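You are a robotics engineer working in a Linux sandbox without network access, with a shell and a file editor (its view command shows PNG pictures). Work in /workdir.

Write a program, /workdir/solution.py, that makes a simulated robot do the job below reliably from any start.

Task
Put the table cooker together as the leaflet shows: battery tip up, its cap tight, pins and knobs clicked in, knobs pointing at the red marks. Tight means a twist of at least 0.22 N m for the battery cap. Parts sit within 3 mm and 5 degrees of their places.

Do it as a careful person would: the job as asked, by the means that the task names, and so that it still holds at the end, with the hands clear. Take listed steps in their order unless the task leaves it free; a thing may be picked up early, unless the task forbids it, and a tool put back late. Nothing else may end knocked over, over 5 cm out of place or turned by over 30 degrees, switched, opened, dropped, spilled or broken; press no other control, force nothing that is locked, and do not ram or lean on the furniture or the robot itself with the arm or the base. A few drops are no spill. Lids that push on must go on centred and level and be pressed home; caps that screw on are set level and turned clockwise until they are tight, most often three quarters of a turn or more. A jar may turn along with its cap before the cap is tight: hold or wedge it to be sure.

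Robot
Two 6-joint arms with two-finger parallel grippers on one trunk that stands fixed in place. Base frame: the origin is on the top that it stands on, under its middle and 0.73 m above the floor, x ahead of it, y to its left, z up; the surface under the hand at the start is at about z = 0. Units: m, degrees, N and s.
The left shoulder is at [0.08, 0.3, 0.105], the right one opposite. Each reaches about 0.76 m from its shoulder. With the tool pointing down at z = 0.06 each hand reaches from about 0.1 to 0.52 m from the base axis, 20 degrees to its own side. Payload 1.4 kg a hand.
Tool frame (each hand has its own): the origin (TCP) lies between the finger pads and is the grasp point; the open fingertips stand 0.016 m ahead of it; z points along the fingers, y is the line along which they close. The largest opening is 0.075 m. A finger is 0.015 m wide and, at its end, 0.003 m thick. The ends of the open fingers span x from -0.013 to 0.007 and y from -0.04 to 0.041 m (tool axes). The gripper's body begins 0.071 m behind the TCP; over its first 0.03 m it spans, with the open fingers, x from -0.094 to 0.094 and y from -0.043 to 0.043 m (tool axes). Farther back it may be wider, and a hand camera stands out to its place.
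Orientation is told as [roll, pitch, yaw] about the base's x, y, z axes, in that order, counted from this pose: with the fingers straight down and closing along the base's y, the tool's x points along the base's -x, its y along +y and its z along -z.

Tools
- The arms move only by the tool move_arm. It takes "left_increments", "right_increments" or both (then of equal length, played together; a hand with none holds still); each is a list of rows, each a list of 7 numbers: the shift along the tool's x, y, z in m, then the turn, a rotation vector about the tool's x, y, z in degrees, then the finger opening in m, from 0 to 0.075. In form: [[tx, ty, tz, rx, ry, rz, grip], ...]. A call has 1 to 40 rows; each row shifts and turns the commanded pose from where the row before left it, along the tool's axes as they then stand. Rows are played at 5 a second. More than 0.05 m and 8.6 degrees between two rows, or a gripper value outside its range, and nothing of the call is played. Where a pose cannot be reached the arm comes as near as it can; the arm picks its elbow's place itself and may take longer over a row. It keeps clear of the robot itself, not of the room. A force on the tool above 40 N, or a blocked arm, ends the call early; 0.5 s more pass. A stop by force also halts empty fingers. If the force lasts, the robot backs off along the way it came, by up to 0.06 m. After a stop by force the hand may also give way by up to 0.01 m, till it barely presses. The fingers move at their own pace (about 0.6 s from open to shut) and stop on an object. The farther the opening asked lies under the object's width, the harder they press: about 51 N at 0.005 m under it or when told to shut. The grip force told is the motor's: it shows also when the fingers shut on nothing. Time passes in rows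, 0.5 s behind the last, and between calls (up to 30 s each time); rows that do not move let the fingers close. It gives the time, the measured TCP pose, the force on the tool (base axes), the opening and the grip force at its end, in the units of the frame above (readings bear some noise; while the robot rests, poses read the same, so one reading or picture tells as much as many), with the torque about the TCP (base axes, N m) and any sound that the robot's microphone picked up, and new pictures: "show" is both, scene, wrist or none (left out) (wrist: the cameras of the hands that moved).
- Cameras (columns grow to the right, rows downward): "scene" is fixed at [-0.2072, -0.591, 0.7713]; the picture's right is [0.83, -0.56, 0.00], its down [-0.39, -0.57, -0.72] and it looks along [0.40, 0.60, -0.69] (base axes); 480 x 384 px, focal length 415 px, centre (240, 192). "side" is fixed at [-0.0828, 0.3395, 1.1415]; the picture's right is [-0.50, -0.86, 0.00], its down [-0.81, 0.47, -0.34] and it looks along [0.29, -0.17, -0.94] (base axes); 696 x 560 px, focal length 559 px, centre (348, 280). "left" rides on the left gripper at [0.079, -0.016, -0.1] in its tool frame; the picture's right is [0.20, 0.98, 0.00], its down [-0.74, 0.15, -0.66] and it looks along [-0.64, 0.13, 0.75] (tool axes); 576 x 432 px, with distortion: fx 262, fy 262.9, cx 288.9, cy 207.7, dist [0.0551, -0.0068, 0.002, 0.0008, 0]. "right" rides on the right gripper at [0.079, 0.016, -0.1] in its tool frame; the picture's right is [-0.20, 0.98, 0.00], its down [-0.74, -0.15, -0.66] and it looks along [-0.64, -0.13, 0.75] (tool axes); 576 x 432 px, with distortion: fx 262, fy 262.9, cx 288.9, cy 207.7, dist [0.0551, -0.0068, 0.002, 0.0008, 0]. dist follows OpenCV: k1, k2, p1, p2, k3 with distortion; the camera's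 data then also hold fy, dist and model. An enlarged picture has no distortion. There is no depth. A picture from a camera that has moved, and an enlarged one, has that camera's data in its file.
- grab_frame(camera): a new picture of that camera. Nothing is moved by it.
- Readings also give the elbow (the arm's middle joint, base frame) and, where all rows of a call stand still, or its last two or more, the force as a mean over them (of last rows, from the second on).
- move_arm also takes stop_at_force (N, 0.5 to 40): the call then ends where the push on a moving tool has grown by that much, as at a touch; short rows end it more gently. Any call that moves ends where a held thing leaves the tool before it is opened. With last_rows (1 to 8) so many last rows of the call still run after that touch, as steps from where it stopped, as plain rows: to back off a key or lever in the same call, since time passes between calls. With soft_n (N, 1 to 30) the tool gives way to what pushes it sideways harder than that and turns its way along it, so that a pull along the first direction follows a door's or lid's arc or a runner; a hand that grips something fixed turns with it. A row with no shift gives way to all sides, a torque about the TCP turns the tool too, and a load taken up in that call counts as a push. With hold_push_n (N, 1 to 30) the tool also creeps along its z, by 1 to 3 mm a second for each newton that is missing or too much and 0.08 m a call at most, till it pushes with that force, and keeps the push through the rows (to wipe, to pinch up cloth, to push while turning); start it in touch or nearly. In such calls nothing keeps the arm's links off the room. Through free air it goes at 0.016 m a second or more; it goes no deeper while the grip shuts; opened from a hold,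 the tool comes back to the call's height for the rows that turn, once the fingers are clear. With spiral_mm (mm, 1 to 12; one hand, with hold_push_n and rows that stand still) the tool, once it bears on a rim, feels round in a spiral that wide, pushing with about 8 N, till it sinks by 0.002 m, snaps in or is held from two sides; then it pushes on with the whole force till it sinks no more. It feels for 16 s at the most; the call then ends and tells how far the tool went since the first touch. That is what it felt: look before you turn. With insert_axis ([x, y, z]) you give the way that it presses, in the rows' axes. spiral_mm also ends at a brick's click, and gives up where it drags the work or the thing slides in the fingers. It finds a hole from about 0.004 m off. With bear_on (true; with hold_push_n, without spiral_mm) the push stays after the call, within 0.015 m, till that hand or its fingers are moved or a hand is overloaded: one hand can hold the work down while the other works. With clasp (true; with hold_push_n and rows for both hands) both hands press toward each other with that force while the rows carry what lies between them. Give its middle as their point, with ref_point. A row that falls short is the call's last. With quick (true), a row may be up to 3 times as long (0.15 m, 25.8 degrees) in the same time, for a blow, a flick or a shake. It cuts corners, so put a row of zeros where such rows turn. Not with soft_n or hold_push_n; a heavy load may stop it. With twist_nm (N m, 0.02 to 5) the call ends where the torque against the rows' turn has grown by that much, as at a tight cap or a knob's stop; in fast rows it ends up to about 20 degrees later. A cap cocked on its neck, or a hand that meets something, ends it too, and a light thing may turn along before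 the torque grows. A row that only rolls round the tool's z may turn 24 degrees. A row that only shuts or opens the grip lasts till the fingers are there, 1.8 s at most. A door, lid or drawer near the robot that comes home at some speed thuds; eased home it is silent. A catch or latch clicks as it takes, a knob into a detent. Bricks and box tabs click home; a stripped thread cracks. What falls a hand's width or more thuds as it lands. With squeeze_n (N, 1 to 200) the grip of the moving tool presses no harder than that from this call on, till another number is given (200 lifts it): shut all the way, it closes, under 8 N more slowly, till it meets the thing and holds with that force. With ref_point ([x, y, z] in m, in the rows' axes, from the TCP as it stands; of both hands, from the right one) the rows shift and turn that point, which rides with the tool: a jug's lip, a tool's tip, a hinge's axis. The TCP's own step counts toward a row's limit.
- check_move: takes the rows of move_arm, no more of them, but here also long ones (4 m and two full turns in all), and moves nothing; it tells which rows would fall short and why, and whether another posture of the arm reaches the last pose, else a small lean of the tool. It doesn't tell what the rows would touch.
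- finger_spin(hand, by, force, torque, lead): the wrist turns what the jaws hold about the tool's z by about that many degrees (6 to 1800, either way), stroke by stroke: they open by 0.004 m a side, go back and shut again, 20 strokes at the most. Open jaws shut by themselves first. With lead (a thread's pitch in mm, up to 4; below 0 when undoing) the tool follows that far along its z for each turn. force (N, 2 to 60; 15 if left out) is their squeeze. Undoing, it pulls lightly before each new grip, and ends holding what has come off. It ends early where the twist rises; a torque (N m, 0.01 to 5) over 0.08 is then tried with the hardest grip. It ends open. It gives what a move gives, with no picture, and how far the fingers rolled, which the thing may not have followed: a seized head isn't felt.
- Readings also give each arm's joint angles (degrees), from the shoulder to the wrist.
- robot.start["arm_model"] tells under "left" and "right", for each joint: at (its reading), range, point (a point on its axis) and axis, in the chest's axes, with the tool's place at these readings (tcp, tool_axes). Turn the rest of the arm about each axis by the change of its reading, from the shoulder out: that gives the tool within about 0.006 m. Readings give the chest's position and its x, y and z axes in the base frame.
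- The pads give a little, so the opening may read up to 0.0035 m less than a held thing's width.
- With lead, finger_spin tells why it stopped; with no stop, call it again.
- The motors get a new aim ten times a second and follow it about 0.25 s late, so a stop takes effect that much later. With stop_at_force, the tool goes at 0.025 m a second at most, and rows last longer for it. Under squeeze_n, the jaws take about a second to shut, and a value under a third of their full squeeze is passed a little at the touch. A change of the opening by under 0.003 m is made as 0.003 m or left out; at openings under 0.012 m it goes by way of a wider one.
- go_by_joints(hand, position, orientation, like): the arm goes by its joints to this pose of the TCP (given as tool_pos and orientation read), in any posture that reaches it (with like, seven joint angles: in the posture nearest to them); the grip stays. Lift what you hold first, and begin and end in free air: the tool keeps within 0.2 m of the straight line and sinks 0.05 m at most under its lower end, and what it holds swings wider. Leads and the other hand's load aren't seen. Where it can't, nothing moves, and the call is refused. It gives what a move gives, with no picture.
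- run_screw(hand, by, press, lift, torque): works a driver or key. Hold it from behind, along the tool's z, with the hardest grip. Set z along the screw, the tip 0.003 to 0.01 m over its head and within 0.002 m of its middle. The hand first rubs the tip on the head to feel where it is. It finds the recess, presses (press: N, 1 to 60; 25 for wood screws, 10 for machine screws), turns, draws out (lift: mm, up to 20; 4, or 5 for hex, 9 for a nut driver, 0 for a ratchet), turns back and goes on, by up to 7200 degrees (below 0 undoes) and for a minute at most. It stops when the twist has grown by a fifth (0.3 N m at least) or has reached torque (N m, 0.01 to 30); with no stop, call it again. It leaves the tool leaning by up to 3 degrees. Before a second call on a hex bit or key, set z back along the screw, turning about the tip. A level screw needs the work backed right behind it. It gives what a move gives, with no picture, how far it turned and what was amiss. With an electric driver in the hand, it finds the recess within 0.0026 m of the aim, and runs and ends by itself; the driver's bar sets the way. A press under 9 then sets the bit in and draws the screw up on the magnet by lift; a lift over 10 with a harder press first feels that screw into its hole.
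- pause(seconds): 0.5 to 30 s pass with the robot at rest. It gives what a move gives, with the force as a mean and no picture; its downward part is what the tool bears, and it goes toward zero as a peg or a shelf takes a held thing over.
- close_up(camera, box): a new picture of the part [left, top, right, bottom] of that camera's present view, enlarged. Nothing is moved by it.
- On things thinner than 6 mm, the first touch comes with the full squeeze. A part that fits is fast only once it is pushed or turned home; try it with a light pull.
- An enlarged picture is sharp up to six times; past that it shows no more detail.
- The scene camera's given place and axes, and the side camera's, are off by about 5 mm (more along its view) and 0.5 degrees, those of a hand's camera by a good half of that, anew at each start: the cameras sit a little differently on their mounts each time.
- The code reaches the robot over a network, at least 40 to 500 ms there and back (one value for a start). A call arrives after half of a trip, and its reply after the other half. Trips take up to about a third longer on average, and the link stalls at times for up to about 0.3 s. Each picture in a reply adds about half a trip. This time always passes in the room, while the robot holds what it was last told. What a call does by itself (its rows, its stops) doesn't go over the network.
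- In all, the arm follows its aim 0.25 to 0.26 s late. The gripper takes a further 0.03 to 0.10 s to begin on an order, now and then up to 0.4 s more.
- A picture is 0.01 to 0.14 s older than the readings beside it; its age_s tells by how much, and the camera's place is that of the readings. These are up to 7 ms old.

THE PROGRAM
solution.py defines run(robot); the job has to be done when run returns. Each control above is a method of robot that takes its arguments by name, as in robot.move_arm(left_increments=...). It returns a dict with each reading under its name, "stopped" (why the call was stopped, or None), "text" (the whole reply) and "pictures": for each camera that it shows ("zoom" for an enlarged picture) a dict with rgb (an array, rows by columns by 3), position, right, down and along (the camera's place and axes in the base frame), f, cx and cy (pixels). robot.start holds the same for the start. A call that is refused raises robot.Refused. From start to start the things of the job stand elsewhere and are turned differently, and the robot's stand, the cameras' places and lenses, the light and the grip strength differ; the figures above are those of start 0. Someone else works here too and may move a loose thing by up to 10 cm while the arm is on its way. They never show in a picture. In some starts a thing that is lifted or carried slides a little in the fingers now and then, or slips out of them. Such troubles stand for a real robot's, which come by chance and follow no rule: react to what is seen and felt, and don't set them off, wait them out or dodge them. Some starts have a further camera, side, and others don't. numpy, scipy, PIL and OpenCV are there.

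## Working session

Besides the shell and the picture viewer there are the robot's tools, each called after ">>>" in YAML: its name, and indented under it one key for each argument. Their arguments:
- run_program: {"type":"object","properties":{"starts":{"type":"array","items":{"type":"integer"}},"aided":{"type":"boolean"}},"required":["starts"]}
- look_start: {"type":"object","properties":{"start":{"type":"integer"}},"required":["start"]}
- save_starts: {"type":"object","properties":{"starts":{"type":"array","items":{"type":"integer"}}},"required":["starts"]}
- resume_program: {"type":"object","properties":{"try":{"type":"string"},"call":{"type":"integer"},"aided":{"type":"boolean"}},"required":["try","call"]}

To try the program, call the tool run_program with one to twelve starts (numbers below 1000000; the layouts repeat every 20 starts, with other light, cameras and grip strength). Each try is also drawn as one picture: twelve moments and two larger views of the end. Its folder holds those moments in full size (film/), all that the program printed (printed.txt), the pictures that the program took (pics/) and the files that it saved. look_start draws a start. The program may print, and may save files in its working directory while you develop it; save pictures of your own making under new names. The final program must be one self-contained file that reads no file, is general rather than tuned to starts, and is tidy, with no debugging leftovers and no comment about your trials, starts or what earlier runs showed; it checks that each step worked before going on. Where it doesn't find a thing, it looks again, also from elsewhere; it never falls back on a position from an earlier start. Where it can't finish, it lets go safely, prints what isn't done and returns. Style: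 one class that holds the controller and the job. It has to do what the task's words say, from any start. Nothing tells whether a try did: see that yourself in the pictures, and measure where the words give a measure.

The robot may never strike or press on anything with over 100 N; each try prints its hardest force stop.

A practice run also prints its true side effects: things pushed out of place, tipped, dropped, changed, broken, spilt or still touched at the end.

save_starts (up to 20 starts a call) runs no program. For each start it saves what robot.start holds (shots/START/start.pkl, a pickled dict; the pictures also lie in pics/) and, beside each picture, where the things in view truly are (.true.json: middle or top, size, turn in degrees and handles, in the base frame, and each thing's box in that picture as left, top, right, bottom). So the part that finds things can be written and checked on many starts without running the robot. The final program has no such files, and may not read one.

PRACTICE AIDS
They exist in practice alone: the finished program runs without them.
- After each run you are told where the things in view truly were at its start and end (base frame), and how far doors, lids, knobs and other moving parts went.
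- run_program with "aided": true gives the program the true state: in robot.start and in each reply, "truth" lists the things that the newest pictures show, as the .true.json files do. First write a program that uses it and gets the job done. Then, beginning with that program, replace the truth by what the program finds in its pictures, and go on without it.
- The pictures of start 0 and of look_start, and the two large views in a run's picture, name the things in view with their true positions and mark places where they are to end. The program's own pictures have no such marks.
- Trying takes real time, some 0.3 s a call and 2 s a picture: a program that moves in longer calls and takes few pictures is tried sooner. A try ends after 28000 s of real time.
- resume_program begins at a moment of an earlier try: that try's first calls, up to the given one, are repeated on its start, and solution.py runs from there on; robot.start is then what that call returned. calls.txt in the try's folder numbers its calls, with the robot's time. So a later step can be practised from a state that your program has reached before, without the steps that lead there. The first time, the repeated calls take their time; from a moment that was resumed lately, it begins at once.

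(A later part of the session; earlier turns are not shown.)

>>> run_program:
  starts: [300,301,302,303,304,305,306,307,308,309,310,311]

```text
start 300: the program ran to its end; ended at 2331 s after 1042 calls; force stops 0; side effects: none; picture: runs/030_start300/film.png
truly, at the start (base frame, m): table cooker middle [0.268, 0.17, 0.044], turned -87.0 degrees; drip pan middle [0.201, -0.1, 0.009], turned -94.0 degrees; burner head middle [-0.035, 0.418, 0.01], turned 75.0 degrees; inner flame crown middle [0.168, -0.331, 0.011], turned -174.0 degrees; brass flame ring middle [0.281, 0.522, 0.006], turned 103.0 degrees; flame ring cover middle [0.459, 0.523, 0.006], turned 173.0 degrees; crown cover middle [-0.067, -0.226, 0.007], turned 153.0 degrees; wind guard middle [0.411, -0.06, 0.011], turned -89.0 degrees; pot rest middle [0.378, 0.418, 0.032], turned -82.0 degrees; pot rest middle [0.341, 0.413, 0.032], turned -82.0 degrees; pot rest middle [0.303, 0.407, 0.032], turned -82.0 degrees; pot rest middle [0.265, 0.402, 0.032], turned -82.0 degrees; battery middle [0.405, -0.284, 0.031], turned -100.0 degrees; knob collar middle [0.261, -0.238, 0.004], turned -21.0 degrees; knob collar middle [0.461, -0.214, 0.004], turned -124.0 degrees; spark plug middle [0.102, 0.552, 0.006], turned -106.0 degrees
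truly, at the end (base frame, m): table cooker middle [0.268, 0.171, 0.044], turned -87.0 degrees; drip pan middle [0.254, 0.211, 0.065], turned -160.0 degrees; burner head middle [0.254, 0.212, 0.071], turned 39.0 degrees; inner flame crown middle [0.254, 0.212, 0.088], turned -51.0 degrees; brass flame ring middle [0.254, 0.212, 0.083], turned 116.0 degrees; flame ring cover middle [0.253, 0.212, 0.09], turned 156.0 degrees; crown cover middle [0.254, 0.212, 0.1], turned 77.0 degrees; wind guard middle [0.253, 0.212, 0.069], turned 3.0 degrees; pot rest middle [0.219, 0.174, 0.092], turned 48.0 degrees; pot rest middle [0.216, 0.246, 0.092], turned -41.0 degrees; pot rest middle [0.287, 0.249, 0.092], turned -133.0 degrees; pot rest middle [0.291, 0.177, 0.092], turned 138.0 degrees; battery middle [0.329, 0.079, 0.044], turned -28.0 degrees; knob collar middle [0.2, 0.071, 0.06], turned -57.0 degrees; knob collar middle [0.259, 0.075, 0.06], turned -71.0 degrees; spark plug middle [0.23, 0.184, 0.08], turned -176.0 degrees
The cap is tight after 2.05 turns.
The cooker is put together.

start 301: the program ran to its end; ended at 2372 s after 1040 calls; force stops 0; side effects: none; picture: runs/030_start301/film.png
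truly, at the start (base frame, m): table cooker middle [0.266, 0.21, 0.044], turned -92.0 degrees; drip pan middle [0.164, -0.033, 0.009], turned -86.0 degrees; burner head middle [0.241, 0.495, 0.01], turned -163.0 degrees; inner flame crown middle [0.389, -0.142, 0.011], turned 165.0 degrees; brass flame ring middle [0.185, 0.61, 0.006], turned -105.0 degrees; flame ring cover middle [0.342, 0.564, 0.006], turned -47.0 degrees; crown cover middle [0.446, -0.279, 0.007], turned -109.0 degrees; wind guard middle [0.38, -0.034, 0.011], turned -93.0 degrees; pot rest middle [0.333, 0.405, 0.032], turned -90.0 degrees; pot rest middle [0.295, 0.405, 0.032], turned -90.0 degrees; pot rest middle [0.257, 0.405, 0.032], turned -90.0 degrees; pot rest middle [0.219, 0.406, 0.032], turned -90.0 degrees; battery middle [0.493, -0.212, 0.031], turned 4.0 degrees; knob collar middle [-0.014, -0.162, 0.004], turned 131.0 degrees; knob collar middle [0.275, -0.276, 0.004], turned -8.0 degrees; spark plug middle [0.022, 0.543, 0.006], turned -145.0 degrees
truly, at the end (base frame, m): table cooker middle [0.266, 0.21, 0.044], turned -92.0 degrees; drip pan middle [0.257, 0.254, 0.065], turned -100.0 degrees; burner head middle [0.257, 0.252, 0.071], turned -165.0 degrees; inner flame crown middle [0.257, 0.253, 0.088], turned -171.0 degrees; brass flame ring middle [0.257, 0.253, 0.083], turned 23.0 degrees; flame ring cover middle [0.257, 0.253, 0.09], turned -49.0 degrees; crown cover middle [0.258, 0.253, 0.1], turned -80.0 degrees; wind guard middle [0.256, 0.255, 0.069], turned -92.0 degrees; pot rest middle [0.219, 0.22, 0.092], turned 43.0 degrees; pot rest middle [0.221, 0.292, 0.092], turned -46.0 degrees; pot rest middle [0.293, 0.289, 0.092], turned -136.0 degrees;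 pot rest middle [0.292, 0.218, 0.092], turned 134.0 degrees; battery middle [0.318, 0.114, 0.044], turned 71.0 degrees; knob collar middle [0.19, 0.118, 0.06], turned -60.0 degrees; knob collar middle [0.248, 0.117, 0.06], turned -97.0 degrees; spark plug middle [0.23, 0.228, 0.08], turned -127.0 degrees
A setback with the pot rest: the pot rest is not in the hand as it should be.
The cap is tight after 2.07 turns.
The cooker is put together.

start 302: the program ran to its end; ended at 2448 s after 1087 calls; force stops 0; side effects: none; picture: runs/030_start302/film.png
truly, at the start (base frame, m): table cooker middle [0.336, 0.315, 0.044], turned -90.0 degrees; drip pan middle [0.153, 0.065, 0.009], turned 91.0 degrees; burner head middle [0.164, 0.585, 0.01], turned -53.0 degrees; inner flame crown middle [0.178, -0.212, 0.011], turned 147.0 degrees; brass flame ring middle [0.302, 0.687, 0.006], turned 112.0 degrees; flame ring cover middle [0.433, 0.644, 0.006], turned 99.0 degrees; crown cover middle [0.58, -0.164, 0.007], turned -138.0 degrees; wind guard middle [0.559, 0.062, 0.011], turned 165.0 degrees; pot rest middle [0.464, 0.515, 0.032], turned -90.0 degrees; pot rest middle [0.426, 0.516, 0.032], turned -90.0 degrees; pot rest middle [0.388, 0.516, 0.032], turned -90.0 degrees; pot rest middle [0.35, 0.516, 0.032], turned -90.0 degrees; battery middle [0.474, -0.078, 0.031], turned 123.0 degrees; knob collar middle [0.414, 0.059, 0.004], turned 110.0 degrees; knob collar middle [0.141, -0.128, 0.004], turned 126.0 degrees; spark plug middle [0.361, 0.623, 0.006], turned -12.0 degrees
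truly, at the end (base frame, m): table cooker middle [0.336, 0.315, 0.044], turned -90.0 degrees; drip pan middle [0.325, 0.356, 0.065], turned -155.0 degrees; burner head middle [0.325, 0.356, 0.071], turned 47.0 degrees; inner flame crown middle [0.325, 0.356, 0.088], turned -125.0 degrees; brass flame ring middle [0.325, 0.356, 0.083], turned 52.0 degrees; flame ring cover middle [0.325, 0.356, 0.09], turned 78.0 degrees; crown cover middle [0.325, 0.356, 0.1], turned 119.0 degrees; wind guard middle [0.324, 0.355, 0.069], turned -91.0 degrees; pot rest middle [0.287, 0.319, 0.092], turned 45.0 degrees; pot rest middle [0.289, 0.391, 0.092], turned -46.0 degrees; pot rest middle [0.36, 0.318, 0.092], turned 134.0 degrees; pot rest middle [0.36, 0.39, 0.092], turned -136.0 degrees; battery middle [0.391, 0.219, 0.044], turned -178.0 degrees; knob collar middle [0.263, 0.22, 0.06], turned -52.0 degrees; knob collar middle [0.321, 0.219, 0.06], turned 55.0 degrees; spark plug middle [0.299, 0.331, 0.08], turned 130.0 degrees
The cap is tight after 2.07 turns.
The cooker is put together.

start 303: the program ran to its end; ended at 2640 s after 1057 calls; force stops 0; side effects: none; picture: runs/030_start303/film.png
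truly, at the start (base frame, m): table cooker middle [0.298, 0.128, 0.044], turned -86.0 degrees; drip pan middle [0.283, -0.125, 0.009], turned -90.0 degrees; burner head middle [0.231, 0.508, 0.01], turned 12.0 degrees; inner flame crown middle [0.495, -0.252, 0.011], turned 33.0 degrees; brass flame ring middle [0.334, 0.463, 0.006], turned -117.0 degrees; flame ring cover middle [0.181, 0.362, 0.006], turned 130.0 degrees; crown cover middle [0.161, -0.277, 0.007], turned 14.0 degrees; wind guard middle [0.492, -0.119, 0.011], turned -94.0 degrees; pot rest middle [0.466, 0.352, 0.032], turned -89.0 degrees; pot rest middle [0.428, 0.351, 0.032], turned -89.0 degrees; pot rest middle [0.39, 0.35, 0.032], turned -89.0 degrees; pot rest middle [0.352, 0.349, 0.032], turned -89.0 degrees; battery middle [0.463, -0.323, 0.031], turned -53.0 degrees; knob collar middle [0.151, -0.065, 0.004], turned 161.0 degrees; knob collar middle [0.055, -0.149, 0.004], turned -41.0 degrees; spark plug middle [0.562, 0.518, 0.006], turned -152.0 degrees
truly, at the end (base frame, m): table cooker middle [0.298, 0.128, 0.044], turned -86.0 degrees; drip pan middle [0.284, 0.168, 0.065], turned -86.0 degrees; burner head middle [0.284, 0.169, 0.071], turned 155.0 degrees; inner flame crown middle [0.284, 0.169, 0.088], turned 147.0 degrees; brass flame ring middle [0.285, 0.169, 0.083], turned 146.0 degrees; flame ring cover middle [0.285, 0.169, 0.09], turned 64.0 degrees; crown cover middle [0.284, 0.17, 0.1], turned 7.0 degrees; wind guard middle [0.283, 0.17, 0.069], turned -86.0 degrees; pot rest middle [0.25, 0.131, 0.092], turned 49.0 degrees; pot rest middle [0.317, 0.208, 0.092], turned -131.0 degrees; pot rest middle [0.245, 0.203, 0.092], turned -41.0 degrees; pot rest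 middle [0.322, 0.136, 0.092], turned 139.0 degrees; battery middle [0.358, 0.037, 0.044], turned -46.0 degrees; knob collar middle [0.232, 0.028, 0.06], turned 175.0 degrees; knob collar middle [0.289, 0.033, 0.06], turned -159.0 degrees; spark plug middle [0.26, 0.141, 0.08], turned -164.0 degrees
The cap is not tight after 4.14 turns.
The cap is tight after 2.06 turns.
A setback with the collar: the left arm cannot get to the collar.
The cooker is put together.

start 304: the program ran to its end; ended at 2978 s after 1165 calls; force stops 2, the hardest at 40 N; side effects: none; picture: runs/030_start304/film.png
truly, at the start (base frame, m): table cooker middle [0.371, 0.319, 0.044], turned -93.0 degrees; drip pan middle [0.291, 0.08, 0.009], turned -89.0 degrees; burner head middle [0.188, 0.549, 0.01], turned -144.0 degrees; inner flame crown middle [0.168, 0.068, 0.011], turned 135.0 degrees; brass flame ring middle [0.22, 0.694, 0.006], turned 3.0 degrees; flame ring cover middle [0.399, 0.698, 0.006], turned -49.0 degrees; crown cover middle [0.323, -0.15, 0.007], turned 73.0 degrees; wind guard middle [0.479, 0.075, 0.011], turned -99.0 degrees; pot rest middle [0.468, 0.522, 0.032], turned -99.0 degrees; pot rest middle [0.431, 0.528, 0.032], turned -99.0 degrees; pot rest middle [0.393, 0.534, 0.032], turned -99.0 degrees; pot rest middle [0.356, 0.54, 0.032], turned -99.0 degrees; battery middle [0.431, -0.116, 0.031], turned -107.0 degrees; knob collar middle [0.583, -0.109, 0.004], turned -144.0 degrees; knob collar middle [0.124, -0.077, 0.004], turned -158.0 degrees; spark plug middle [0.462, 0.622, 0.006], turned 37.0 degrees
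truly, at the end (base frame, m): table cooker middle [0.371, 0.319, 0.044], turned -93.0 degrees; drip pan middle [0.362, 0.362, 0.065], turned -85.0 degrees; burner head middle [0.363, 0.362, 0.071], turned -136.0 degrees; inner flame crown middle [0.362, 0.361, 0.088], turned -57.0 degrees; brass flame ring middle [0.362, 0.361, 0.083], turned -70.0 degrees; flame ring cover middle [0.493, 0.383, 0.006], turned -127.0 degrees; crown cover middle [0.365, 0.363, 0.106], turned 171.0 degrees; wind guard middle [0.361, 0.362, 0.069], turned -92.0 degrees; pot rest middle [0.395, 0.325, 0.092], turned 133.0 degrees; pot rest middle [0.398, 0.397, 0.092], turned -138.0 degrees; pot rest middle [0.326, 0.399, 0.092], turned -47.0 degrees; pot rest middle [0.323, 0.327, 0.092], turned 43.0 degrees; battery middle [0.422, 0.222, 0.044], turned -20.0 degrees; knob collar middle [0.353, 0.225, 0.06], turned -53.0 degrees; knob collar middle [0.294, 0.227, 0.06], turned 150.0 degrees; spark plug middle [0.335, 0.337, 0.08], turned 127.0 degrees
A setback with the crown cover: the left arm was held up: stopped in row 4 (left hand): the force on the tool passed its limit at 40 N (the readings are from after the stop); the commanded pose is now the measured one.
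The cap is tight after 2.07 turns.
A setback with the collar: the right arm was held up: stopped in row 5 (right hand): the force on the tool passed its limit at 40 N (the readings are from after the stop); the commanded pose is now the measured one.
A setback with the black knob: the right arm cannot get to the black knob.
The cooker is put together.

start 305: the program ran to its end; ended at 2904 s after 1149 calls; force stops 0; side effects: none; picture: runs/030_start305/film.png
truly, at the start (base frame, m): table cooker middle [0.376, 0.13, 0.044], turned -93.0 degrees; drip pan middle [0.281, -0.106, 0.009], turned -89.0 degrees; burner head middle [0.165, 0.408, 0.01], turned 95.0 degrees; inner flame crown middle [0.039, -0.112, 0.011], turned 16.0 degrees; brass flame ring middle [0.33, 0.454, 0.006], turned 125.0 degrees; flame ring cover middle [0.453, 0.432, 0.006], turned -112.0 degrees; crown cover middle [0.627, -0.256, 0.007], turned -34.0 degrees; wind guard middle [0.464, -0.141, 0.011], turned 4.0 degrees; pot rest middle [0.453, 0.329, 0.032], turned -90.0 degrees; pot rest middle [0.415, 0.329, 0.032], turned -90.0 degrees; pot rest middle [0.377, 0.329, 0.032], turned -90.0 degrees; pot rest middle [0.339, 0.329, 0.032], turned -90.0 degrees; battery middle [0.568, -0.265, 0.031], turned -9.0 degrees; knob collar middle [0.151, -0.294, 0.004], turned -68.0 degrees; knob collar middle [0.197, 0.027, 0.004], turned 0.0 degrees; spark plug middle [0.452, 0.426, 0.008], turned -59.0 degrees
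truly, at the end (base frame, m): table cooker middle [0.376, 0.13, 0.044], turned -93.0 degrees; drip pan middle [0.367, 0.173, 0.065], turned -58.0 degrees; burner head middle [0.367, 0.173, 0.071], turned 143.0 degrees; inner flame crown middle [0.367, 0.173, 0.088], turned 105.0 degrees; brass flame ring middle [0.367, 0.173, 0.083], turned 123.0 degrees; flame ring cover middle [0.367, 0.173, 0.09], turned 117.0 degrees; crown cover middle [0.367, 0.172, 0.1], turned -97.0 degrees; wind guard middle [0.366, 0.173, 0.069], turned -2.0 degrees; pot rest middle [0.403, 0.208, 0.092], turned -137.0 degrees; pot rest middle [0.4, 0.136, 0.092], turned 133.0 degrees; pot rest middle [0.331, 0.21, 0.092], turned -47.0 degrees; battery middle [0.427, 0.033, 0.044], turned 37.0 degrees; knob collar middle [0.3, 0.039, 0.06], turned 100.0 degrees; knob collar middle [0.357, 0.035, 0.06], turned -2.0 degrees; spark plug middle [0.34, 0.148, 0.08], turned -165.0 degrees; flame sensor middle [0.342, 0.2, 0.081], turned -120.0 degrees
The cap is tight after 2.05 turns.
A setback with the collar: the right arm was held up: out of reach.
A setback with the collar: the right arm cannot get to the collar.
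The cooker is put together.

start 306: the program ran to its end; ended at 3064 s after 1201 calls; force stops 0; side effects: none; picture: runs/030_start306/film.png
truly, at the start (base frame, m): table cooker middle [0.317, 0.323, 0.044], turned -94.0 degrees; drip pan middle [0.283, 0.075, 0.009], turned -90.0 degrees; burner head middle [0.423, 0.625, 0.01], turned -95.0 degrees; inner flame crown middle [0.501, -0.09, 0.011], turned -112.0 degrees; brass flame ring middle [0.204, 0.638, 0.006], turned 54.0 degrees; flame ring cover middle [0.544, 0.694, 0.006], turned -152.0 degrees; crown cover middle [0.615, -0.162, 0.007], turned 158.0 degrees; wind guard middle [0.568, 0.04, 0.011], turned -147.0 degrees; pot rest middle [0.367, 0.521, 0.032], turned -90.0 degrees; pot rest middle [0.329, 0.521, 0.032], turned -90.0 degrees; pot rest middle [0.291, 0.521, 0.032], turned -90.0 degrees; pot rest middle [0.253, 0.521, 0.032], turned -90.0 degrees; battery middle [0.44, -0.153, 0.031], turned -157.0 degrees; knob collar middle [0.23, -0.125, 0.004], turned 5.0 degrees; knob collar middle [0.096, 0.021, 0.004], turned -74.0 degrees; spark plug middle [0.468, 0.284, 0.006], turned 129.0 degrees
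truly, at the end (base frame, m): table cooker middle [0.317, 0.323, 0.044], turned -94.0 degrees; drip pan middle [0.309, 0.367, 0.065], turned -26.0 degrees; burner head middle [0.31, 0.366, 0.071], turned -74.0 degrees; inner flame crown middle [0.309, 0.366, 0.088], turned -86.0 degrees; brass flame ring middle [0.31, 0.366, 0.083], turned 71.0 degrees; flame ring cover middle [0.31, 0.366, 0.09], turned 139.0 degrees; crown cover middle [0.308, 0.366, 0.1], turned 33.0 degrees; wind guard middle [0.308, 0.368, 0.069], turned 177.0 degrees; pot rest middle [0.342, 0.33, 0.092], turned 133.0 degrees; pot rest middle [0.346, 0.402, 0.092], turned -138.0 degrees; pot rest middle [0.274, 0.406, 0.092], turned -49.0 degrees; pot rest middle [0.27, 0.334, 0.092], turned 42.0 degrees; battery middle [0.366, 0.225, 0.044], turned -72.0 degrees; knob collar middle [0.296, 0.229, 0.06], turned 90.0 degrees; knob collar middle [0.237, 0.233, 0.06], turned -168.0 degrees; spark plug middle [0.281, 0.342, 0.08], turned 113.0 degrees
The cap is tight after 2.06 turns.
The cooker is put together.

start 307: the program ran to its end; ended at 2632 s after 1018 calls; force stops 0; side effects: none; picture: runs/030_start307/film.png
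truly, at the start (base frame, m): table cooker middle [0.319, 0.16, 0.044], turned -91.0 degrees; drip pan middle [0.267, -0.079, 0.009], turned -89.0 degrees; burner head middle [0.314, 0.46, 0.01], turned 78.0 degrees; inner flame crown middle [0.129, -0.096, 0.011], turned 148.0 degrees; brass flame ring middle [0.404, 0.442, 0.006], turned -174.0 degrees; flame ring cover middle [0.182, 0.55, 0.006], turned -97.0 degrees; crown cover middle [0.426, -0.192, 0.007], turned 8.0 degrees; wind guard middle [0.542, -0.095, 0.011], turned -79.0 degrees; pot rest middle [0.432, 0.354, 0.032], turned -93.0 degrees; pot rest middle [0.394, 0.356, 0.032], turned -93.0 degrees; pot rest middle [0.356, 0.357, 0.032], turned -93.0 degrees; pot rest middle [0.318, 0.359, 0.032], turned -93.0 degrees; battery middle [0.426, -0.303, 0.031], turned -58.0 degrees; knob collar middle [0.203, -0.234, 0.004], turned -4.0 degrees; knob collar middle [0.274, -0.346, 0.004], turned -14.0 degrees; spark plug middle [0.425, 0.52, 0.006], turned 103.0 degrees
truly, at the end (base frame, m): table cooker middle [0.319, 0.16, 0.044], turned -91.0 degrees; drip pan middle [0.31, 0.204, 0.065], turned -31.0 degrees; burner head middle [0.31, 0.202, 0.071], turned 76.0 degrees; inner flame crown middle [0.31, 0.203, 0.088], turned -74.0 degrees; brass flame ring middle [0.31, 0.202, 0.083], turned 172.0 degrees; flame ring cover middle [0.309, 0.201, 0.09], turned 32.0 degrees; crown cover middle [0.31, 0.203, 0.1], turned -164.0 degrees; wind guard middle [0.309, 0.204, 0.069], turned -1.0 degrees; pot rest middle [0.272, 0.169, 0.092], turned 44.0 degrees; pot rest middle [0.274, 0.241, 0.092], turned -46.0 degrees; pot rest middle [0.346, 0.239, 0.092], turned -136.0 degrees; pot rest middle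 [0.344, 0.168, 0.092], turned 134.0 degrees; battery middle [0.372, 0.065, 0.044], turned -41.0 degrees; knob collar middle [0.244, 0.067, 0.06], turned -25.0 degrees; knob collar middle [0.303, 0.066, 0.06], turned 145.0 degrees; spark plug middle [0.283, 0.177, 0.08], turned 180.0 degrees
The cap is tight after 2.06 turns.
The cooker is put together.

start 308: the program ran to its end; ended at 4155 s after 1612 calls; force stops 0; side effects: none; picture: runs/030_start308/film.png
truly, at the start (base frame, m): table cooker middle [0.348, 0.117, 0.044], turned -87.0 degrees; drip pan middle [0.196, -0.142, 0.009], turned -90.0 degrees; burner head middle [0.206, 0.374, 0.01], turned 74.0 degrees; inner flame crown middle [0.482, -0.293, 0.011], turned -118.0 degrees; brass flame ring middle [0.326, 0.468, 0.006], turned -73.0 degrees; flame ring cover middle [0.461, 0.459, 0.006], turned -118.0 degrees; crown cover middle [0.539, -0.254, 0.007], turned -125.0 degrees; wind guard middle [0.554, -0.131, 0.011], turned 11.0 degrees; pot rest middle [0.48, 0.326, 0.032], turned -96.0 degrees; pot rest middle [0.443, 0.33, 0.032], turned -96.0 degrees; pot rest middle [0.405, 0.334, 0.032], turned -96.0 degrees; pot rest middle [0.367, 0.339, 0.032], turned -96.0 degrees; battery middle [0.461, -0.365, 0.031], turned 112.0 degrees; knob collar middle [0.231, -0.322, 0.004], turned -26.0 degrees; knob collar middle [0.369, -0.392, 0.004], turned -153.0 degrees; spark plug middle [0.374, 0.503, 0.006], turned -72.0 degrees
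truly, at the end (base frame, m): table cooker middle [0.347, 0.117, 0.044], turned -87.0 degrees; drip pan middle [0.334, 0.157, 0.065], turned -167.0 degrees; burner head middle [0.334, 0.158, 0.071], turned -4.0 degrees; inner flame crown middle [0.335, 0.158, 0.088], turned 4.0 degrees; brass flame ring middle [0.334, 0.158, 0.083], turned -151.0 degrees; flame ring cover middle [0.335, 0.158, 0.09], turned -125.0 degrees; crown cover middle [0.335, 0.158, 0.1], turned -52.0 degrees; wind guard middle [0.332, 0.158, 0.069], turned 2.0 degrees; pot rest middle [0.298, 0.12, 0.092], turned 47.0 degrees; pot rest middle [0.367, 0.195, 0.092], turned -132.0 degrees; pot rest middle [0.37, 0.123, 0.092], turned 137.0 degrees; pot rest middle [0.295, 0.192, 0.092], turned -42.0 degrees; battery middle [0.406, 0.024, 0.044], turned -145.0 degrees; knob collar middle [0.278, 0.019, 0.06], turned 106.0 degrees; knob collar middle [0.337, 0.021, 0.06], turned -31.0 degrees; spark plug middle [0.31, 0.131, 0.08], turned 168.0 degrees
A setback with the pot rest: the pot rest does not go in.
A setback with the pot rest: the pot rest does not go in.
A setback with the cap: the cap does not go in.
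The cap is tight after 2.06 turns.
The cooker is put together.

start 309: the program ran to its end; ended at 2517 s after 1042 calls; force stops 0; side effects: none; picture: runs/030_start309/film.png
truly, at the start (base frame, m): table cooker middle [0.314, 0.135, 0.044], turned -92.0 degrees; drip pan middle [0.246, -0.122, 0.009], turned 172.0 degrees; burner head middle [0.175, 0.35, 0.01], turned 33.0 degrees; inner flame crown middle [0.083, -0.166, 0.011], turned 103.0 degrees; brass flame ring middle [0.353, 0.494, 0.006], turned 179.0 degrees; flame ring cover middle [0.494, 0.497, 0.006], turned -171.0 degrees; crown cover middle [0.115, -0.404, 0.007], turned -143.0 degrees; wind guard middle [0.546, -0.138, 0.011], turned 164.0 degrees; pot rest middle [0.462, 0.379, 0.032], turned -82.0 degrees; pot rest middle [0.425, 0.374, 0.032], turned -82.0 degrees; pot rest middle [0.387, 0.369, 0.032], turned -82.0 degrees; pot rest middle [0.349, 0.363, 0.032], turned -82.0 degrees; battery middle [0.345, -0.323, 0.031], turned 69.0 degrees; knob collar middle [0.554, -0.379, 0.004], turned -100.0 degrees; knob collar middle [0.224, -0.377, 0.004], turned -35.0 degrees; spark plug middle [0.482, 0.028, 0.006], turned 75.0 degrees
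truly, at the end (base frame, m): table cooker middle [0.314, 0.135, 0.044], turned -92.0 degrees; drip pan middle [0.305, 0.178, 0.065], turned 163.0 degrees; burner head middle [0.304, 0.178, 0.071], turned -38.0 degrees; inner flame crown middle [0.304, 0.177, 0.088], turned -177.0 degrees; brass flame ring middle [0.305, 0.178, 0.083], turned 98.0 degrees; flame ring cover middle [0.305, 0.178, 0.09], turned -142.0 degrees; crown cover middle [0.305, 0.177, 0.1], turned 15.0 degrees; wind guard middle [0.306, 0.179, 0.069], turned 178.0 degrees; pot rest middle [0.268, 0.144, 0.092], turned 43.0 degrees; pot rest middle [0.343, 0.214, 0.092], turned -138.0 degrees; pot rest middle [0.341, 0.142, 0.092], turned 133.0 degrees; pot rest middle [0.271, 0.216, 0.092], turned -47.0 degrees; battery middle [0.367, 0.039, 0.044], turned 117.0 degrees; knob collar middle [0.296, 0.041, 0.06], turned 110.0 degrees; knob collar middle [0.238, 0.042, 0.06], turned -96.0 degrees; spark plug middle [0.278, 0.152, 0.081], turned -157.0 degrees
A setback with the crown: the left arm cannot get to the crown.
A setback with the crown cover: the right arm was held up: stopped in row 18 (right hand): the arm was blocked (arm near the robot's body); the commanded pose is now the measured one.
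A setback with the crown cover: the right arm cannot get to the crown cover.
A setback with the crown cover: the right arm cannot get to the crown cover.
A setback with the crown cover: the right arm cannot get to the crown cover.
The cap is tight after 2.06 turns.
The cooker is put together.

start 310: the program ran to its end; ended at 2485 s after 1029 calls; force stops 0; side effects: none; picture: runs/030_start310/film.png
truly, at the start (base frame, m): table cooker middle [0.348, 0.128, 0.044], turned -84.0 degrees; drip pan middle [0.283, -0.125, 0.009], turned -90.0 degrees; burner head middle [0.288, 0.438, 0.01], turned -180.0 degrees; inner flame crown middle [0.641, -0.186, 0.011], turned -132.0 degrees; brass flame ring middle [0.386, 0.473, 0.006], turned -91.0 degrees; flame ring cover middle [0.526, 0.493, 0.006], turned 71.0 degrees; crown cover middle [0.504, -0.255, 0.007], turned -71.0 degrees; wind guard middle [0.473, -0.125, 0.011], turned -104.0 degrees; pot rest middle [0.453, 0.329, 0.032], turned -90.0 degrees; pot rest middle [0.415, 0.329, 0.032], turned -90.0 degrees; pot rest middle [0.377, 0.329, 0.032], turned -90.0 degrees; pot rest middle [0.339, 0.329, 0.032], turned -90.0 degrees; battery middle [0.246, -0.37, 0.031], turned 2.0 degrees; knob collar middle [0.117, -0.057, 0.004], turned -26.0 degrees; knob collar middle [0.62, -0.258, 0.004], turned -171.0 degrees; spark plug middle [0.286, 0.524, 0.006], turned 120.0 degrees
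truly, at the end (base frame, m): table cooker middle [0.348, 0.129, 0.044], turned -84.0 degrees; drip pan middle [0.332, 0.168, 0.065], turned -66.0 degrees; burner head middle [0.332, 0.169, 0.071], turned 175.0 degrees; inner flame crown middle [0.332, 0.169, 0.088], turned -75.0 degrees; brass flame ring middle [0.333, 0.17, 0.083], turned -66.0 degrees; flame ring cover middle [0.333, 0.17, 0.09], turned 87.0 degrees; crown cover middle [0.332, 0.169, 0.1], turned -96.0 degrees; wind guard middle [0.331, 0.169, 0.069], turned -84.0 degrees; pot rest middle [0.298, 0.129, 0.092], turned 51.0 degrees; pot rest middle [0.363, 0.208, 0.092], turned -130.0 degrees; pot rest middle [0.37, 0.137, 0.092], turned 141.0 degrees; pot rest middle [0.291, 0.201, 0.092], turned -39.0 degrees; battery middle [0.412, 0.04, 0.044], turned 87.0 degrees; knob collar middle [0.284, 0.027, 0.06], turned 19.0 degrees; knob collar middle [0.342, 0.033, 0.06], turned -115.0 degrees; spark plug middle [0.309, 0.141, 0.08], turned -138.0 degrees
The cap is tight after 2.04 turns.
The cooker is put together.

start 311: the program ran to its end; ended at 1669 s after 560 calls; force stops 2, the hardest at 40 N; side effects: none; picture: runs/030_start311/film.png
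truly, at the start (base frame, m): table cooker middle [0.329, 0.13, 0.044], turned -85.0 degrees; drip pan middle [0.251, -0.131, 0.009], turned -91.0 degrees; burner head middle [0.294, 0.486, 0.01], turned 173.0 degrees; inner flame crown middle [0.299, -0.405, 0.011], turned 111.0 degrees; brass flame ring middle [0.378, 0.512, 0.006], turned -93.0 degrees; flame ring cover middle [0.388, 0.414, 0.006], turned 122.0 degrees; crown cover middle [0.461, -0.273, 0.007], turned 44.0 degrees; wind guard middle [0.503, -0.134, 0.011], turned 77.0 degrees; pot rest middle [0.453, 0.329, 0.032], turned -90.0 degrees; pot rest middle [0.415, 0.329, 0.032], turned -90.0 degrees; pot rest middle [0.377, 0.329, 0.032], turned -90.0 degrees; pot rest middle [0.339, 0.329, 0.032], turned -90.0 degrees; battery middle [0.434, -0.365, 0.031], turned -17.0 degrees; knob collar middle [0.115, -0.176, 0.004], turned -28.0 degrees; knob collar middle [0.276, -0.322, 0.004], turned 163.0 degrees; spark plug middle [0.496, 0.18, 0.006], turned -150.0 degrees
truly, at the end (base frame, m): table cooker middle [0.329, 0.13, 0.044], turned -85.0 degrees; drip pan middle [0.315, 0.172, 0.065], turned -103.0 degrees; burner head middle [0.294, 0.486, 0.01], turned 173.0 degrees; inner flame crown middle [0.299, -0.405, 0.011], turned 111.0 degrees; brass flame ring middle [0.378, 0.512, 0.006], turned -93.0 degrees; flame ring cover middle [0.388, 0.414, 0.006], turned 122.0 degrees; crown cover middle [0.461, -0.273, 0.007], turned 44.0 degrees; wind guard middle [0.503, -0.134, 0.011], turned 77.0 degrees; pot rest middle [0.453, 0.329, 0.032], turned -90.0 degrees; pot rest middle [0.415, 0.329, 0.032], turned -90.0 degrees; pot rest middle [0.377, 0.329, 0.032], turned -90.0 degrees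; pot rest middle [0.339, 0.329, 0.032], turned -90.0 degrees; battery middle [0.434, -0.365, 0.031], turned -17.0 degrees; knob collar middle [0.115, -0.176, 0.004], turned -28.0 degrees; knob collar middle [0.276, -0.322, 0.004], turned 163.0 degrees; spark plug middle [0.461, 0.194, 0.006], turned -165.0 degrees
held up: out of reach.
A setback with the copper pin: the left arm was held up: stopped in row 5 (left hand): the force on the tool passed its limit at 40 N (the readings are from after the stop); the commanded pose is now the measured one.
A setback with the copper pin: the left arm was held up: stopped in row 5 (left hand): the force on the tool passed its limit at 40 N (the readings are from after the stop); the commanded pose is now the measured one.
A setback with the white pin: the fingers do not get round the white pin.
A setback with the white pin: there is no place to put the white pin down.
A setback with the white pin: there is no place to put the white pin down.
A setback with the white pin: there is no place to put the white pin down.
A setback with the white pin: there is no place to put the white pin down.
A setback with the white pin: there is no place to put the white pin down.
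A setback with the white pin: there is no place to put the white pin down.
A setback with the white pin: there is no place to put the white pin down.
A setback with the white pin: there is no place to put the white pin down.
A setback with the white pin: there is no place to put the white pin down.
A setback with the white pin: there is no place to put the white pin down.
A setback with the white pin: there is no place to put the white pin down.
A setback with the white pin: there is no place to put the white pin down.
A setback with the white pin: there is no place to put the white pin down.
A setback with the white pin: there is no place to put the white pin down.
A setback with the white pin: there is no place to put the white pin down.
A setback with the white pin: there is no place to put the white pin down.
A setback with the white pin: there is no place to put the white pin down.
A setback with the white pin: there is no place to put the white pin down.
A setback with the white pin: the left arm cannot draw back.
A setback with the white pin: the left arm cannot get to the white pin.
A setback with the white pin: the left arm cannot get to the white pin.
A setback with the white pin: the left arm cannot get to the white pin.
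A setback with the white pin: the left arm cannot get to the white pin.
Stopped: the white pin could not be fitted: the left arm cannot get to the white pin.
Not done: white pin, burner head, flame ring, crown, ring cover, crown cover, wind guard, pot rest, pot rest, pot rest, pot rest, battery, cap, collar, collar, black knob, red knob.
```

```bash
cd /workdir/runs; for d in 030_start3*; do echo $d $(stat -c %y $d/printed.txt | cut -c12-19) $(ls -tr $d/pics | head -1 | xargs -I{} stat -c %y $d/pics/{} | cut -c12-19) $(ls -t $d/pics | head -1 | xargs -I{} stat -c %y $d/pics/{} | cut -c12-19) $(ls $d/pics/*.png | wc -l); done; cat 030_start311/printed.txt | head -8; uptime; nproc
```

```text
030_start300 21:08:03 00:00:00 00:00:00 272
030_start301 21:07:53 00:00:00 00:00:00 276
030_start302 21:13:29 00:00:00 00:00:00 271
030_start303 21:17:31 00:00:00 00:00:00 268
030_start304 21:21:46 00:00:00 00:00:00 319
030_start305 21:16:43 00:00:00 00:00:00 306
030_start306 21:23:17 00:00:00 00:00:00 308
030_start307 21:10:39 00:00:00 00:00:00 268
030_start308 21:52:26 00:00:00 00:00:00 314
030_start309 21:13:31 00:00:00 00:00:00 274
030_start310 21:07:23 00:00:00 00:00:00 268
030_start311 20:52:30 00:00:00 00:00:00 124
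A setback with the copper pin: the right arm was held up: out of reach.
A setback with the copper pin: the left arm was held up: stopped in row 5 (left hand): the force on the tool passed its limit at 40 N (the readings are from after the stop); the commanded pose is now the measured one.
A setback with the copper pin: the left arm was held up: stopped in row 5 (left hand): the force on the tool passed its limit at 40 N (the readings are from after the stop); the commanded pose is now the measured one.
A setback with the white pin: the fingers do not get round the white pin.
A setback with the white pin: there is no place to put the white pin down.
A setback with the white pin: there is no place to put the white pin down.
A setback with the white pin: there is no place to put the white pin down.
A setback with the white pin: there is no place to put the white pin down.
 22:03:55 up 21:43,  0 users,  load average: 0.23, 0.08, 0.10
2
```

View /workdir/runs/030_start304/film.png

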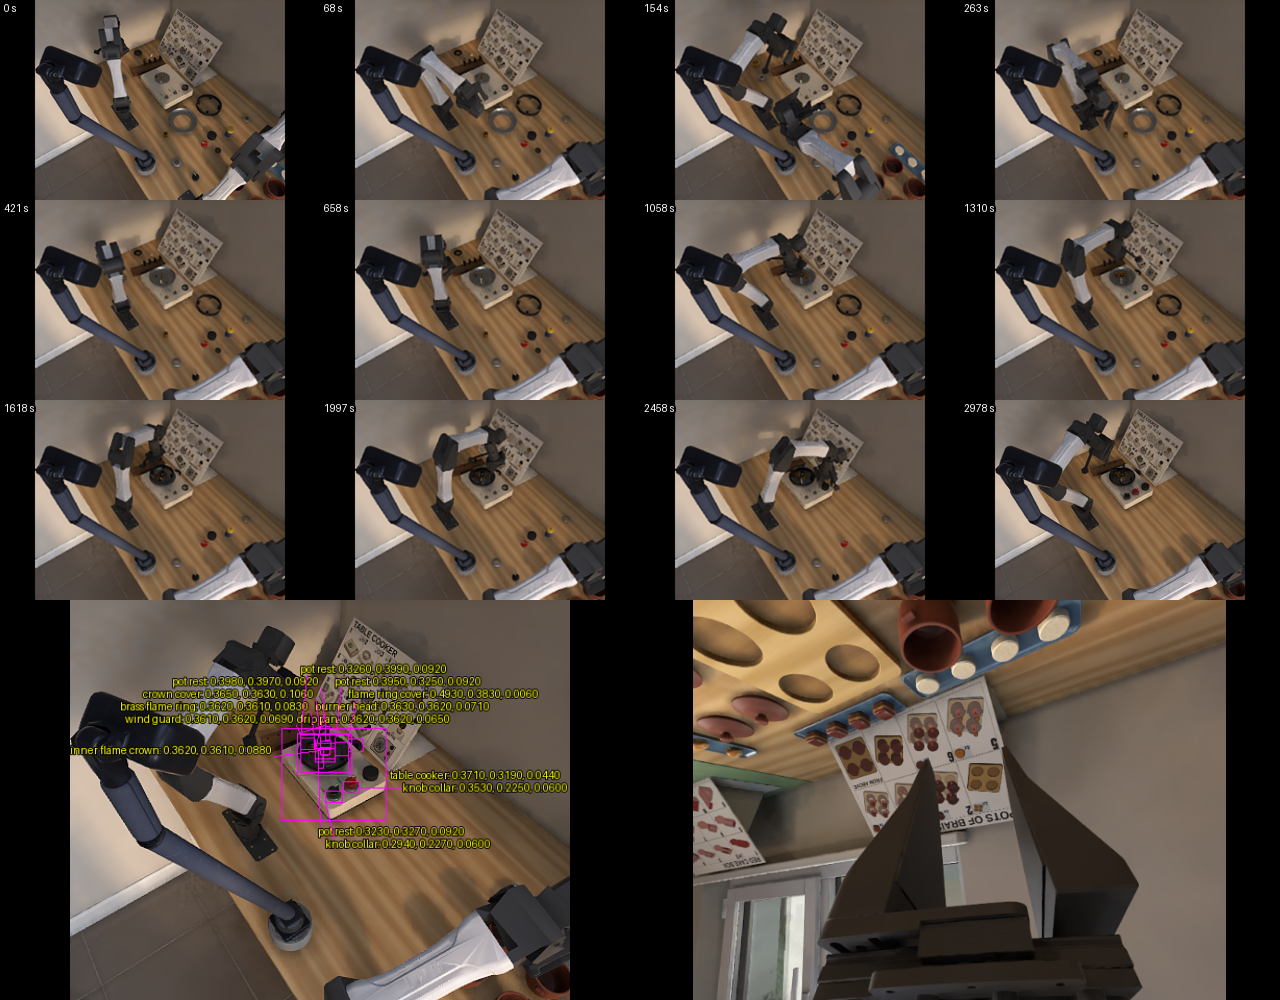

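View /workdir/runs/030_start311/film.png

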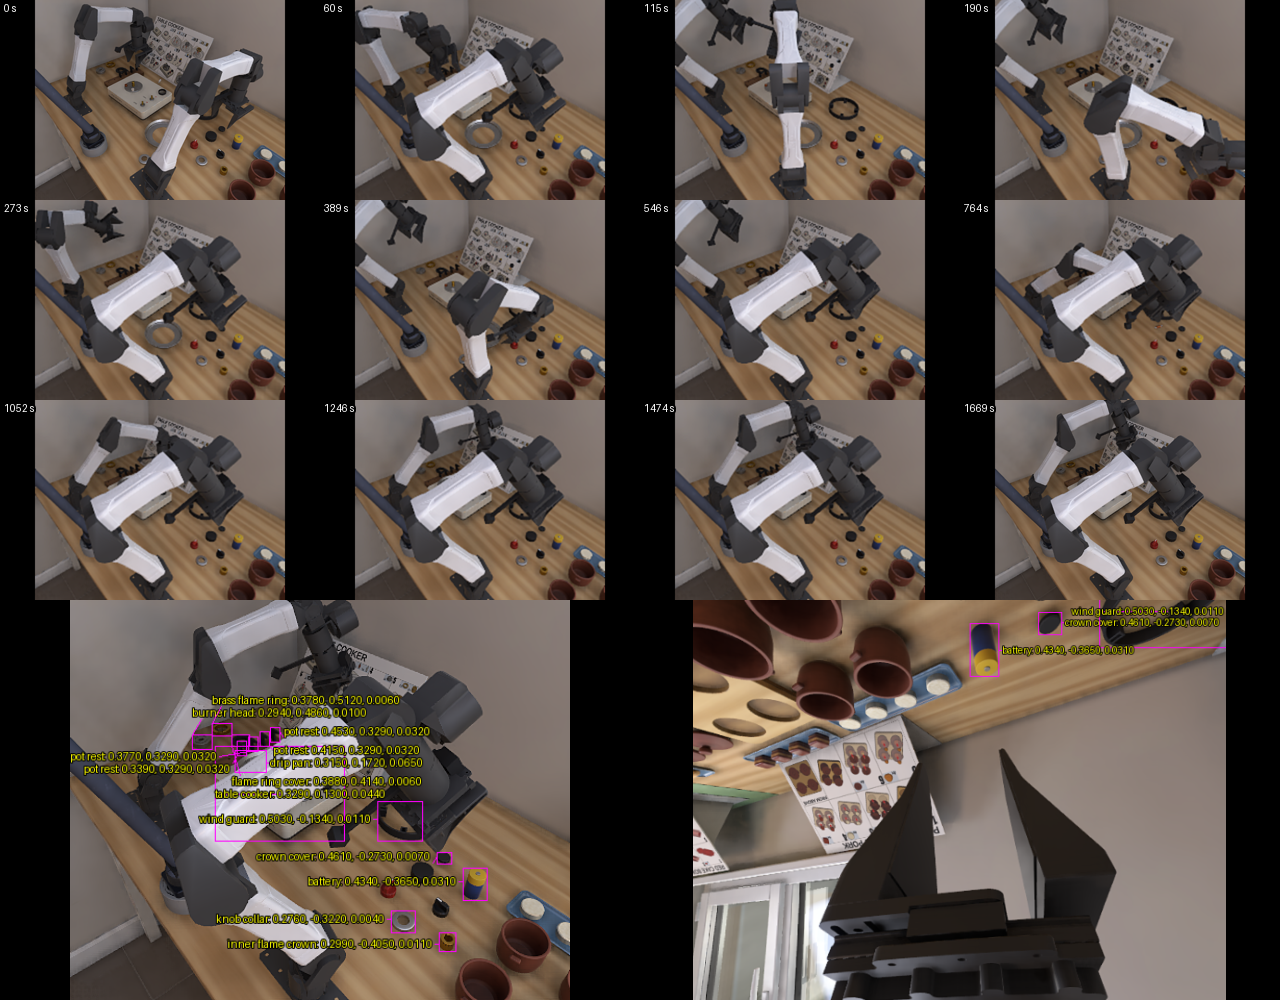

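```bash
cd /workdir/dev; sed -n 2330,2574p job.py
```

```text
            if norm(self.settle(arm, raised(seen @ tool, height), tolerance, 2)[:3]) > limit:
                raise RuntimeError(f'the fingers do not get round the {part.name}')
        earlier, seen = seen, self.sight_part(arm, part, seen, .008)
        if self.has_moved(part, earlier, seen):
            self.withdraw(arm, rise)
            return None
        self.settle(arm, seen @ tool, .8 * MM, 3)
        return seen

    def hemmed_in(self, move, seen, tool):
        """Measure the loose parts beside the fingers' way from the same place; tells whether they block it."""
        def gap(other):
            return (distance(SHAPES[other.kind], apply(inv(other.T), balls[:, :3])) - balls[:, 3]).min()

        arm, part = move.arm, move.source.part
        balls = np.vstack(place_balls(raised(seen @ tool, np.linspace(0, move.source.rise, 9)), hand_balls(arm.grip)))
        near = [other for other in self.things([part]) if other.kind in LOOKS and not other.done and gap(other) < .012]
        for other in near:
            found = self.sight_part(arm, other, other.T, .018)
            other.T = other.T if found is None else laid_down(other.kind, found)
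        blocked = any(gap(other) < -self.daring - MM for other in near)
        part.T = seen if blocked else part.T
        return blocked

    def has_moved(self, part, expected, seen):
        """Whether a part is gone from where it was expected, which is then noted."""
        if seen is not None and not apart(part.kind, expected, seen, .014, 8 * DEG):
            return False
        part.last, part.T, part.done = expected, None if seen is None else laid_down(part.kind, seen), False
        return True

    def close_on(self, arm, grasp):
        """Shut the fingers, and make sure that they have met the part."""
        self.set_grip(arm, 0)
        if not -4 * MM < self.opening(arm) - grasp.width < 2 * MM:
            raise RuntimeError('the fingers have missed the part')

    def pick(self, move):
        """Take a part as planned; tells whether it was there."""
        arm, part, grasp = move.arm, move.source.part, move.grasp
        seen = self.approach(move)
        if seen is None:
            return False
        hold = inv(self.tool(arm)) @ seen @ inv(part.T) @ move.take
        self.close_on(arm, grasp)
        arm.part, arm.grasp = part, grasp
        arm.hold = arm.anchor = shift(y=-(hold @ grasp.T)[1, 3]) @ hold
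        self.withdraw(arm, move.source.rise)
        self.sight_load(arm)
        return True

    def withdraw(self, arm, rise):
        """Draw the open fingers off a part, or lift it straight up; one that holds fast is left where it is."""
        tool, heights, part = self.tool(arm), np.linspace(rise, 0, 12), arm.part
        tools = shift(z=heights) @ tool if part else raised(tool, heights)
        goal = tools[np.argmax(self.postures(arm, tools)[1] > -2 * DEG)]
        with suppress(RuntimeError):
            self.ease(arm, goal, speed=.04, rows=3)
        if part and norm((goal - self.tool(arm))[:3, 3]) > (.035 if part.kind in BIG else .015):
            self.let_go(arm)
            part.T = self.tool(arm) @ arm.hold
            part.done = part.kind in PINS + KNOBS and sits_right(part.kind, self.seat_of(part), part.T)
            self.withdraw(arm, rise)
            raise RuntimeError(f'the {part.name} is caught')

    # ------------------------------------------------------------ putting down and putting in

    def put(self, move):
        """Bring the held part to its planned place and let go of it there; tells whether it stays as it should."""
        arm, part = move.arm, move.arm.part
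        move = self.carry(move)
        if move.target.role == 'stage':
            self.set_down(arm, move.put)
        else:
            self.insert(arm, move.put)
        snaps = part.kind in PINS + KNOBS
        part.T, part.done = move.put, snaps and move.final
        self.let_go(arm)
        if finger_room(part.kind, part.T, (part.T @ inv(arm.hold))[None], arm.grip)[0] < -2 * MM:
            self.ease(arm, self.tool(arm) @ shift(z=-.02), speed=.04, rows=3)
        self.withdraw(arm, move.target.rise)
        if part.kind in ROUND_GRIPS and part.T[2, 2] < .99:
            part.last, part.T = part.T, None
        sits = move.target.role == 'stage' or snaps or self.check_seat(arm, part)
        part.done = sits and move.final
        return sits

    def carry(self, move):
        """Bring the held part over its place, planning anew if it has slid or the way is barred; gives the move."""
        def has_slid():
            return apart(kind, inv(move.grasp.T), arm.hold, 5 * MM, 6 * DEG)

        def barely_held():
            return move.final and kind in PINS and bite(arm.hold) < 2 * MM

        arm, kind, arrived = move.arm, move.arm.part.kind, True
        for _ in range(5):
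            if has_slid() or barely_held() or not arrived:
                move = self.plan_held(arm, move.final and not barely_held())
            tool = move.put @ inv(arm.hold)
            above = shift(z=move.target.rise) @ tool
            arrived = self.travel(arm, inverse(arm.root, above)[0], 4, [tool])
            if arrived:
                if norm((self.tool(arm) - above)[:3, 3]) > .022:
                    raise RuntimeError(f'the {kind} has caught on something')
                self.sight_load(arm)
                if not (has_slid() or barely_held()):
                    return move
        raise RuntimeError(f'the {kind} cannot be brought to its place')

    def height(self, arm, place):
        """How far the held part is above a place."""
        return (self.tool(arm) @ arm.hold - place)[2, 3]

    def lower(self, arm, place, height, **options):
        """Aim the held part at a height above a place; tells how high it stays."""
        self.ease(arm, shift(z=height) @ place @ inv(arm.hold), **options)
        return self.height(arm, place)

    def set_down(self, arm, place):
        """Lower the held part until the table bears it."""
        self.settle(arm, shift(z=.012) @ place @ inv(arm.hold), 1.5 * MM, 2)
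        for height in np.arange(6, -20, -4) * MM:
            if self.lower(arm, place, height, rows=5) > height + 2.5 * MM:
                return

    def relax(self, arm):
        """Take the strain off the hand."""
        self.move(arm, interpolate(arm.aim, arm.reading + arm.sag, .01, 3 * DEG))

    def let_go(self, arm):
        self.relax(arm)
        self.set_grip(arm, arm.grasp.release)
        arm.part = None

    def insert(self, arm, seat):
        """Line the held part up over its seat and ease it home."""
        kind = arm.part.kind
        engage, home, push = FITS[kind] * np.array([MM, MM, 1])
        home = max(home, arm.grasp.drop + 2.5 * MM)
        seen, self.snapped = self.sight_seat(arm, seat, kind), False
        self.settle(arm, shift(z=clear_height(kind) + .016) @ seen @ inv(arm.hold), 3 * MM, 2)
        for attempt in range(3):
            self.settle(arm, shift(z=engage + 6 * MM) @ seen @ inv(arm.hold), 1.5 * MM, 2)
            self.sight_load(arm)
            seen = self.sight_seat(arm, seat, kind)
            self.settle(arm, shift(z=engage + 3 * MM) @ seen @ inv(arm.hold), .6 * MM)
            height = self.feed(arm, seen, engage, min(home, engage / 2))
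            if -5.5 * MM < height < home and (not push or self.press(arm, push + 5 * attempt)) or push and self.snapped:
                return
            if abs(height - engage) < 6 * MM and kind not in PINS:
                self.touch_up(arm, engage - height)
            self.lower(arm, seen, engage + 6 * MM, speed=.03, rows=1)
            self.realign(arm)
        raise RuntimeError(f'the {kind} does not go in')

    def touch_up(self, arm, rise):
        """Slide the held part's estimate along the line of sight to the height that was felt."""
        ray = (arm.hold - arm.mount)[:3, 3]
        arm.hold = arm.anchor = pose(p=ray * rise / (self.tool(arm)[2, :3] @ ray)) @ arm.hold

    def feed(self, arm, seat, engage, sunk):
        """Ease the held part down step by step, coaxing it where it is held up too high; tells how high it stays."""
        kind, floor = arm.part.kind, arm.grasp.drop or -9 * MM
        aim = height = engage + MM
        coaxings = 0 if kind == 'cap' else 3
        for _ in range(16):
            gliding = 6.5 * MM < height < engage - 4 * MM
            aim = max(max(height - .01, 3 * MM) if gliding else min(aim, height) - 3.5 * MM, floor)
            height = self.lower(arm, seat, aim, speed=.015, rows=7)
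            if height > aim + (MM if kind in PINS else 3 * MM):
                way_in = self.coax(arm, seat, height) if coaxings and height > sunk else None
                if way_in is None or kind in PINS:
                    break
                seat, aim, coaxings = way_in, self.height(arm, seat), coaxings - 1
            if aim <= floor:
                break
        return self.height(arm, seat)

    def coax(self, arm, seat, height):
        """Bear lightly on a part that is held up, then try it round about; gives the place where it sinks, or None."""
        borne = self.lower(arm, seat, height, rows=7, force=4)
        if borne < height - 1.7 * MM:
            return seat
        x, y = (self.tool(arm) @ arm.mount - seat)[:2, 3]
        for place in pose(p=apply(turn(2, np.arctan2(y, x)), PROBES)) @ seat:
            self.lower(arm, place, height + 2 * MM, rows=5)
            if self.lower(arm, place, height - 2.5 * MM, rows=7) < height - 1.5 * MM:
                return place
            # A pin's socket is sprung, and gives way only under some force.
            if arm.part.kind in PINS and self.lower(arm, place, height, rows=7, force=4) < borne - MM:
                return place
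        return None

    def press(self, arm, push):
        """Push the held part straight down, harder and harder; tells whether it has snapped in."""
        for force in np.arange(8, min(push, 33) + 1, 5):
            aim = arm.reading + arm.sag + self.lead(arm, force)
            if self.snapped or not self.play(arm, np.vstack([interpolate(arm.aim, aim, .008, 2.5 * DEG)[1:], aim])):
                break
        self.relax(arm)
        return self.snapped

    def sight_seated(self, arm, part):
        """Where a part that was put in is, as seen against its seat; None if it is not there."""
        seat = self.sight_seat(arm, part.T, part.kind)
        view, drift = self.zoom(arm, part.kind, seat, .012), seat @ inv(part.T)
        scenery = [(S, drift @ T) for S, T in self.scenery(arm, [part])[:-1]] + self.scenery(arm)[-1:]
        doubt = spread((.4, .4, 2) if part.kind == 'pot rest' else 2, 3)
        found = self.match(view, part.kind, [seat], .008, scenery, doubt)
        # One picture tells distance poorly, so a small error along the line of sight does not count.
        expected, seen = [apply(T, middle_of(part.kind)) - view.T[:3, 3] for T in (seat, found.T)]
        back = expected / norm(expected) * np.clip(norm(expected) - norm(seen), -.008, .004)
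        return inv(drift) @ pose(p=back) @ found.T if found.score > RECOGNISED else None

    def check_seat(self, arm, part):
        """Whether a part that was put in sits right, if need be by a look from elsewhere; if not, note where it is."""
        found = None
        for again in (False, True):
            with suppress(RuntimeError):
                camera = again and self.look_at(apply(part.T, SKINS[part.kind][:, :3]), [part])
                found = self.sight_seated(camera or arm, part)
            if found is not None and sits_right(part.kind, part.T, found):
                part.T = upright(found, part.T[2, 3]) if part.kind in LOOSE else part.T
                return True
        part.last, part.T = part.T, found
        return False

    # ------------------------------------------------------------ screwing the cap down

    def tighten(self, move):
        """Screw the cap down; one that jams early or never takes is left loose, to be set on anew."""
        arm, cap, rise = move.arm, move.source.part, move.source.rise
        self.hover(move, cap.T @ move.arc[[0, -1]])
        move.neck = self.sight_seat(arm, cap.T, cap.kind)
        self.settle(arm, raised(move.neck @ move.arc[0], .65 * rise), 2 * MM, 2)
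        self.ease(arm, move.neck @ move.arc[0], speed=.04, rows=3)
        resisted = self.screw(move, move.arc, CAP_TWIST, 2 * CAP_THREAD)
        self.cap_tight = cap.done = resisted and self.cap_turns > .75
        print(f'The cap is {"" if self.cap_tight else "not "}tight after {self.cap_turns:.2f} turns.')
        if resisted and not self.cap_tight:
            self.screw(move, move.arc[::-1], 2 * CAP_TWIST, -.25)
        self.cap_turns = 0
        self.withdraw(arm, rise)
```

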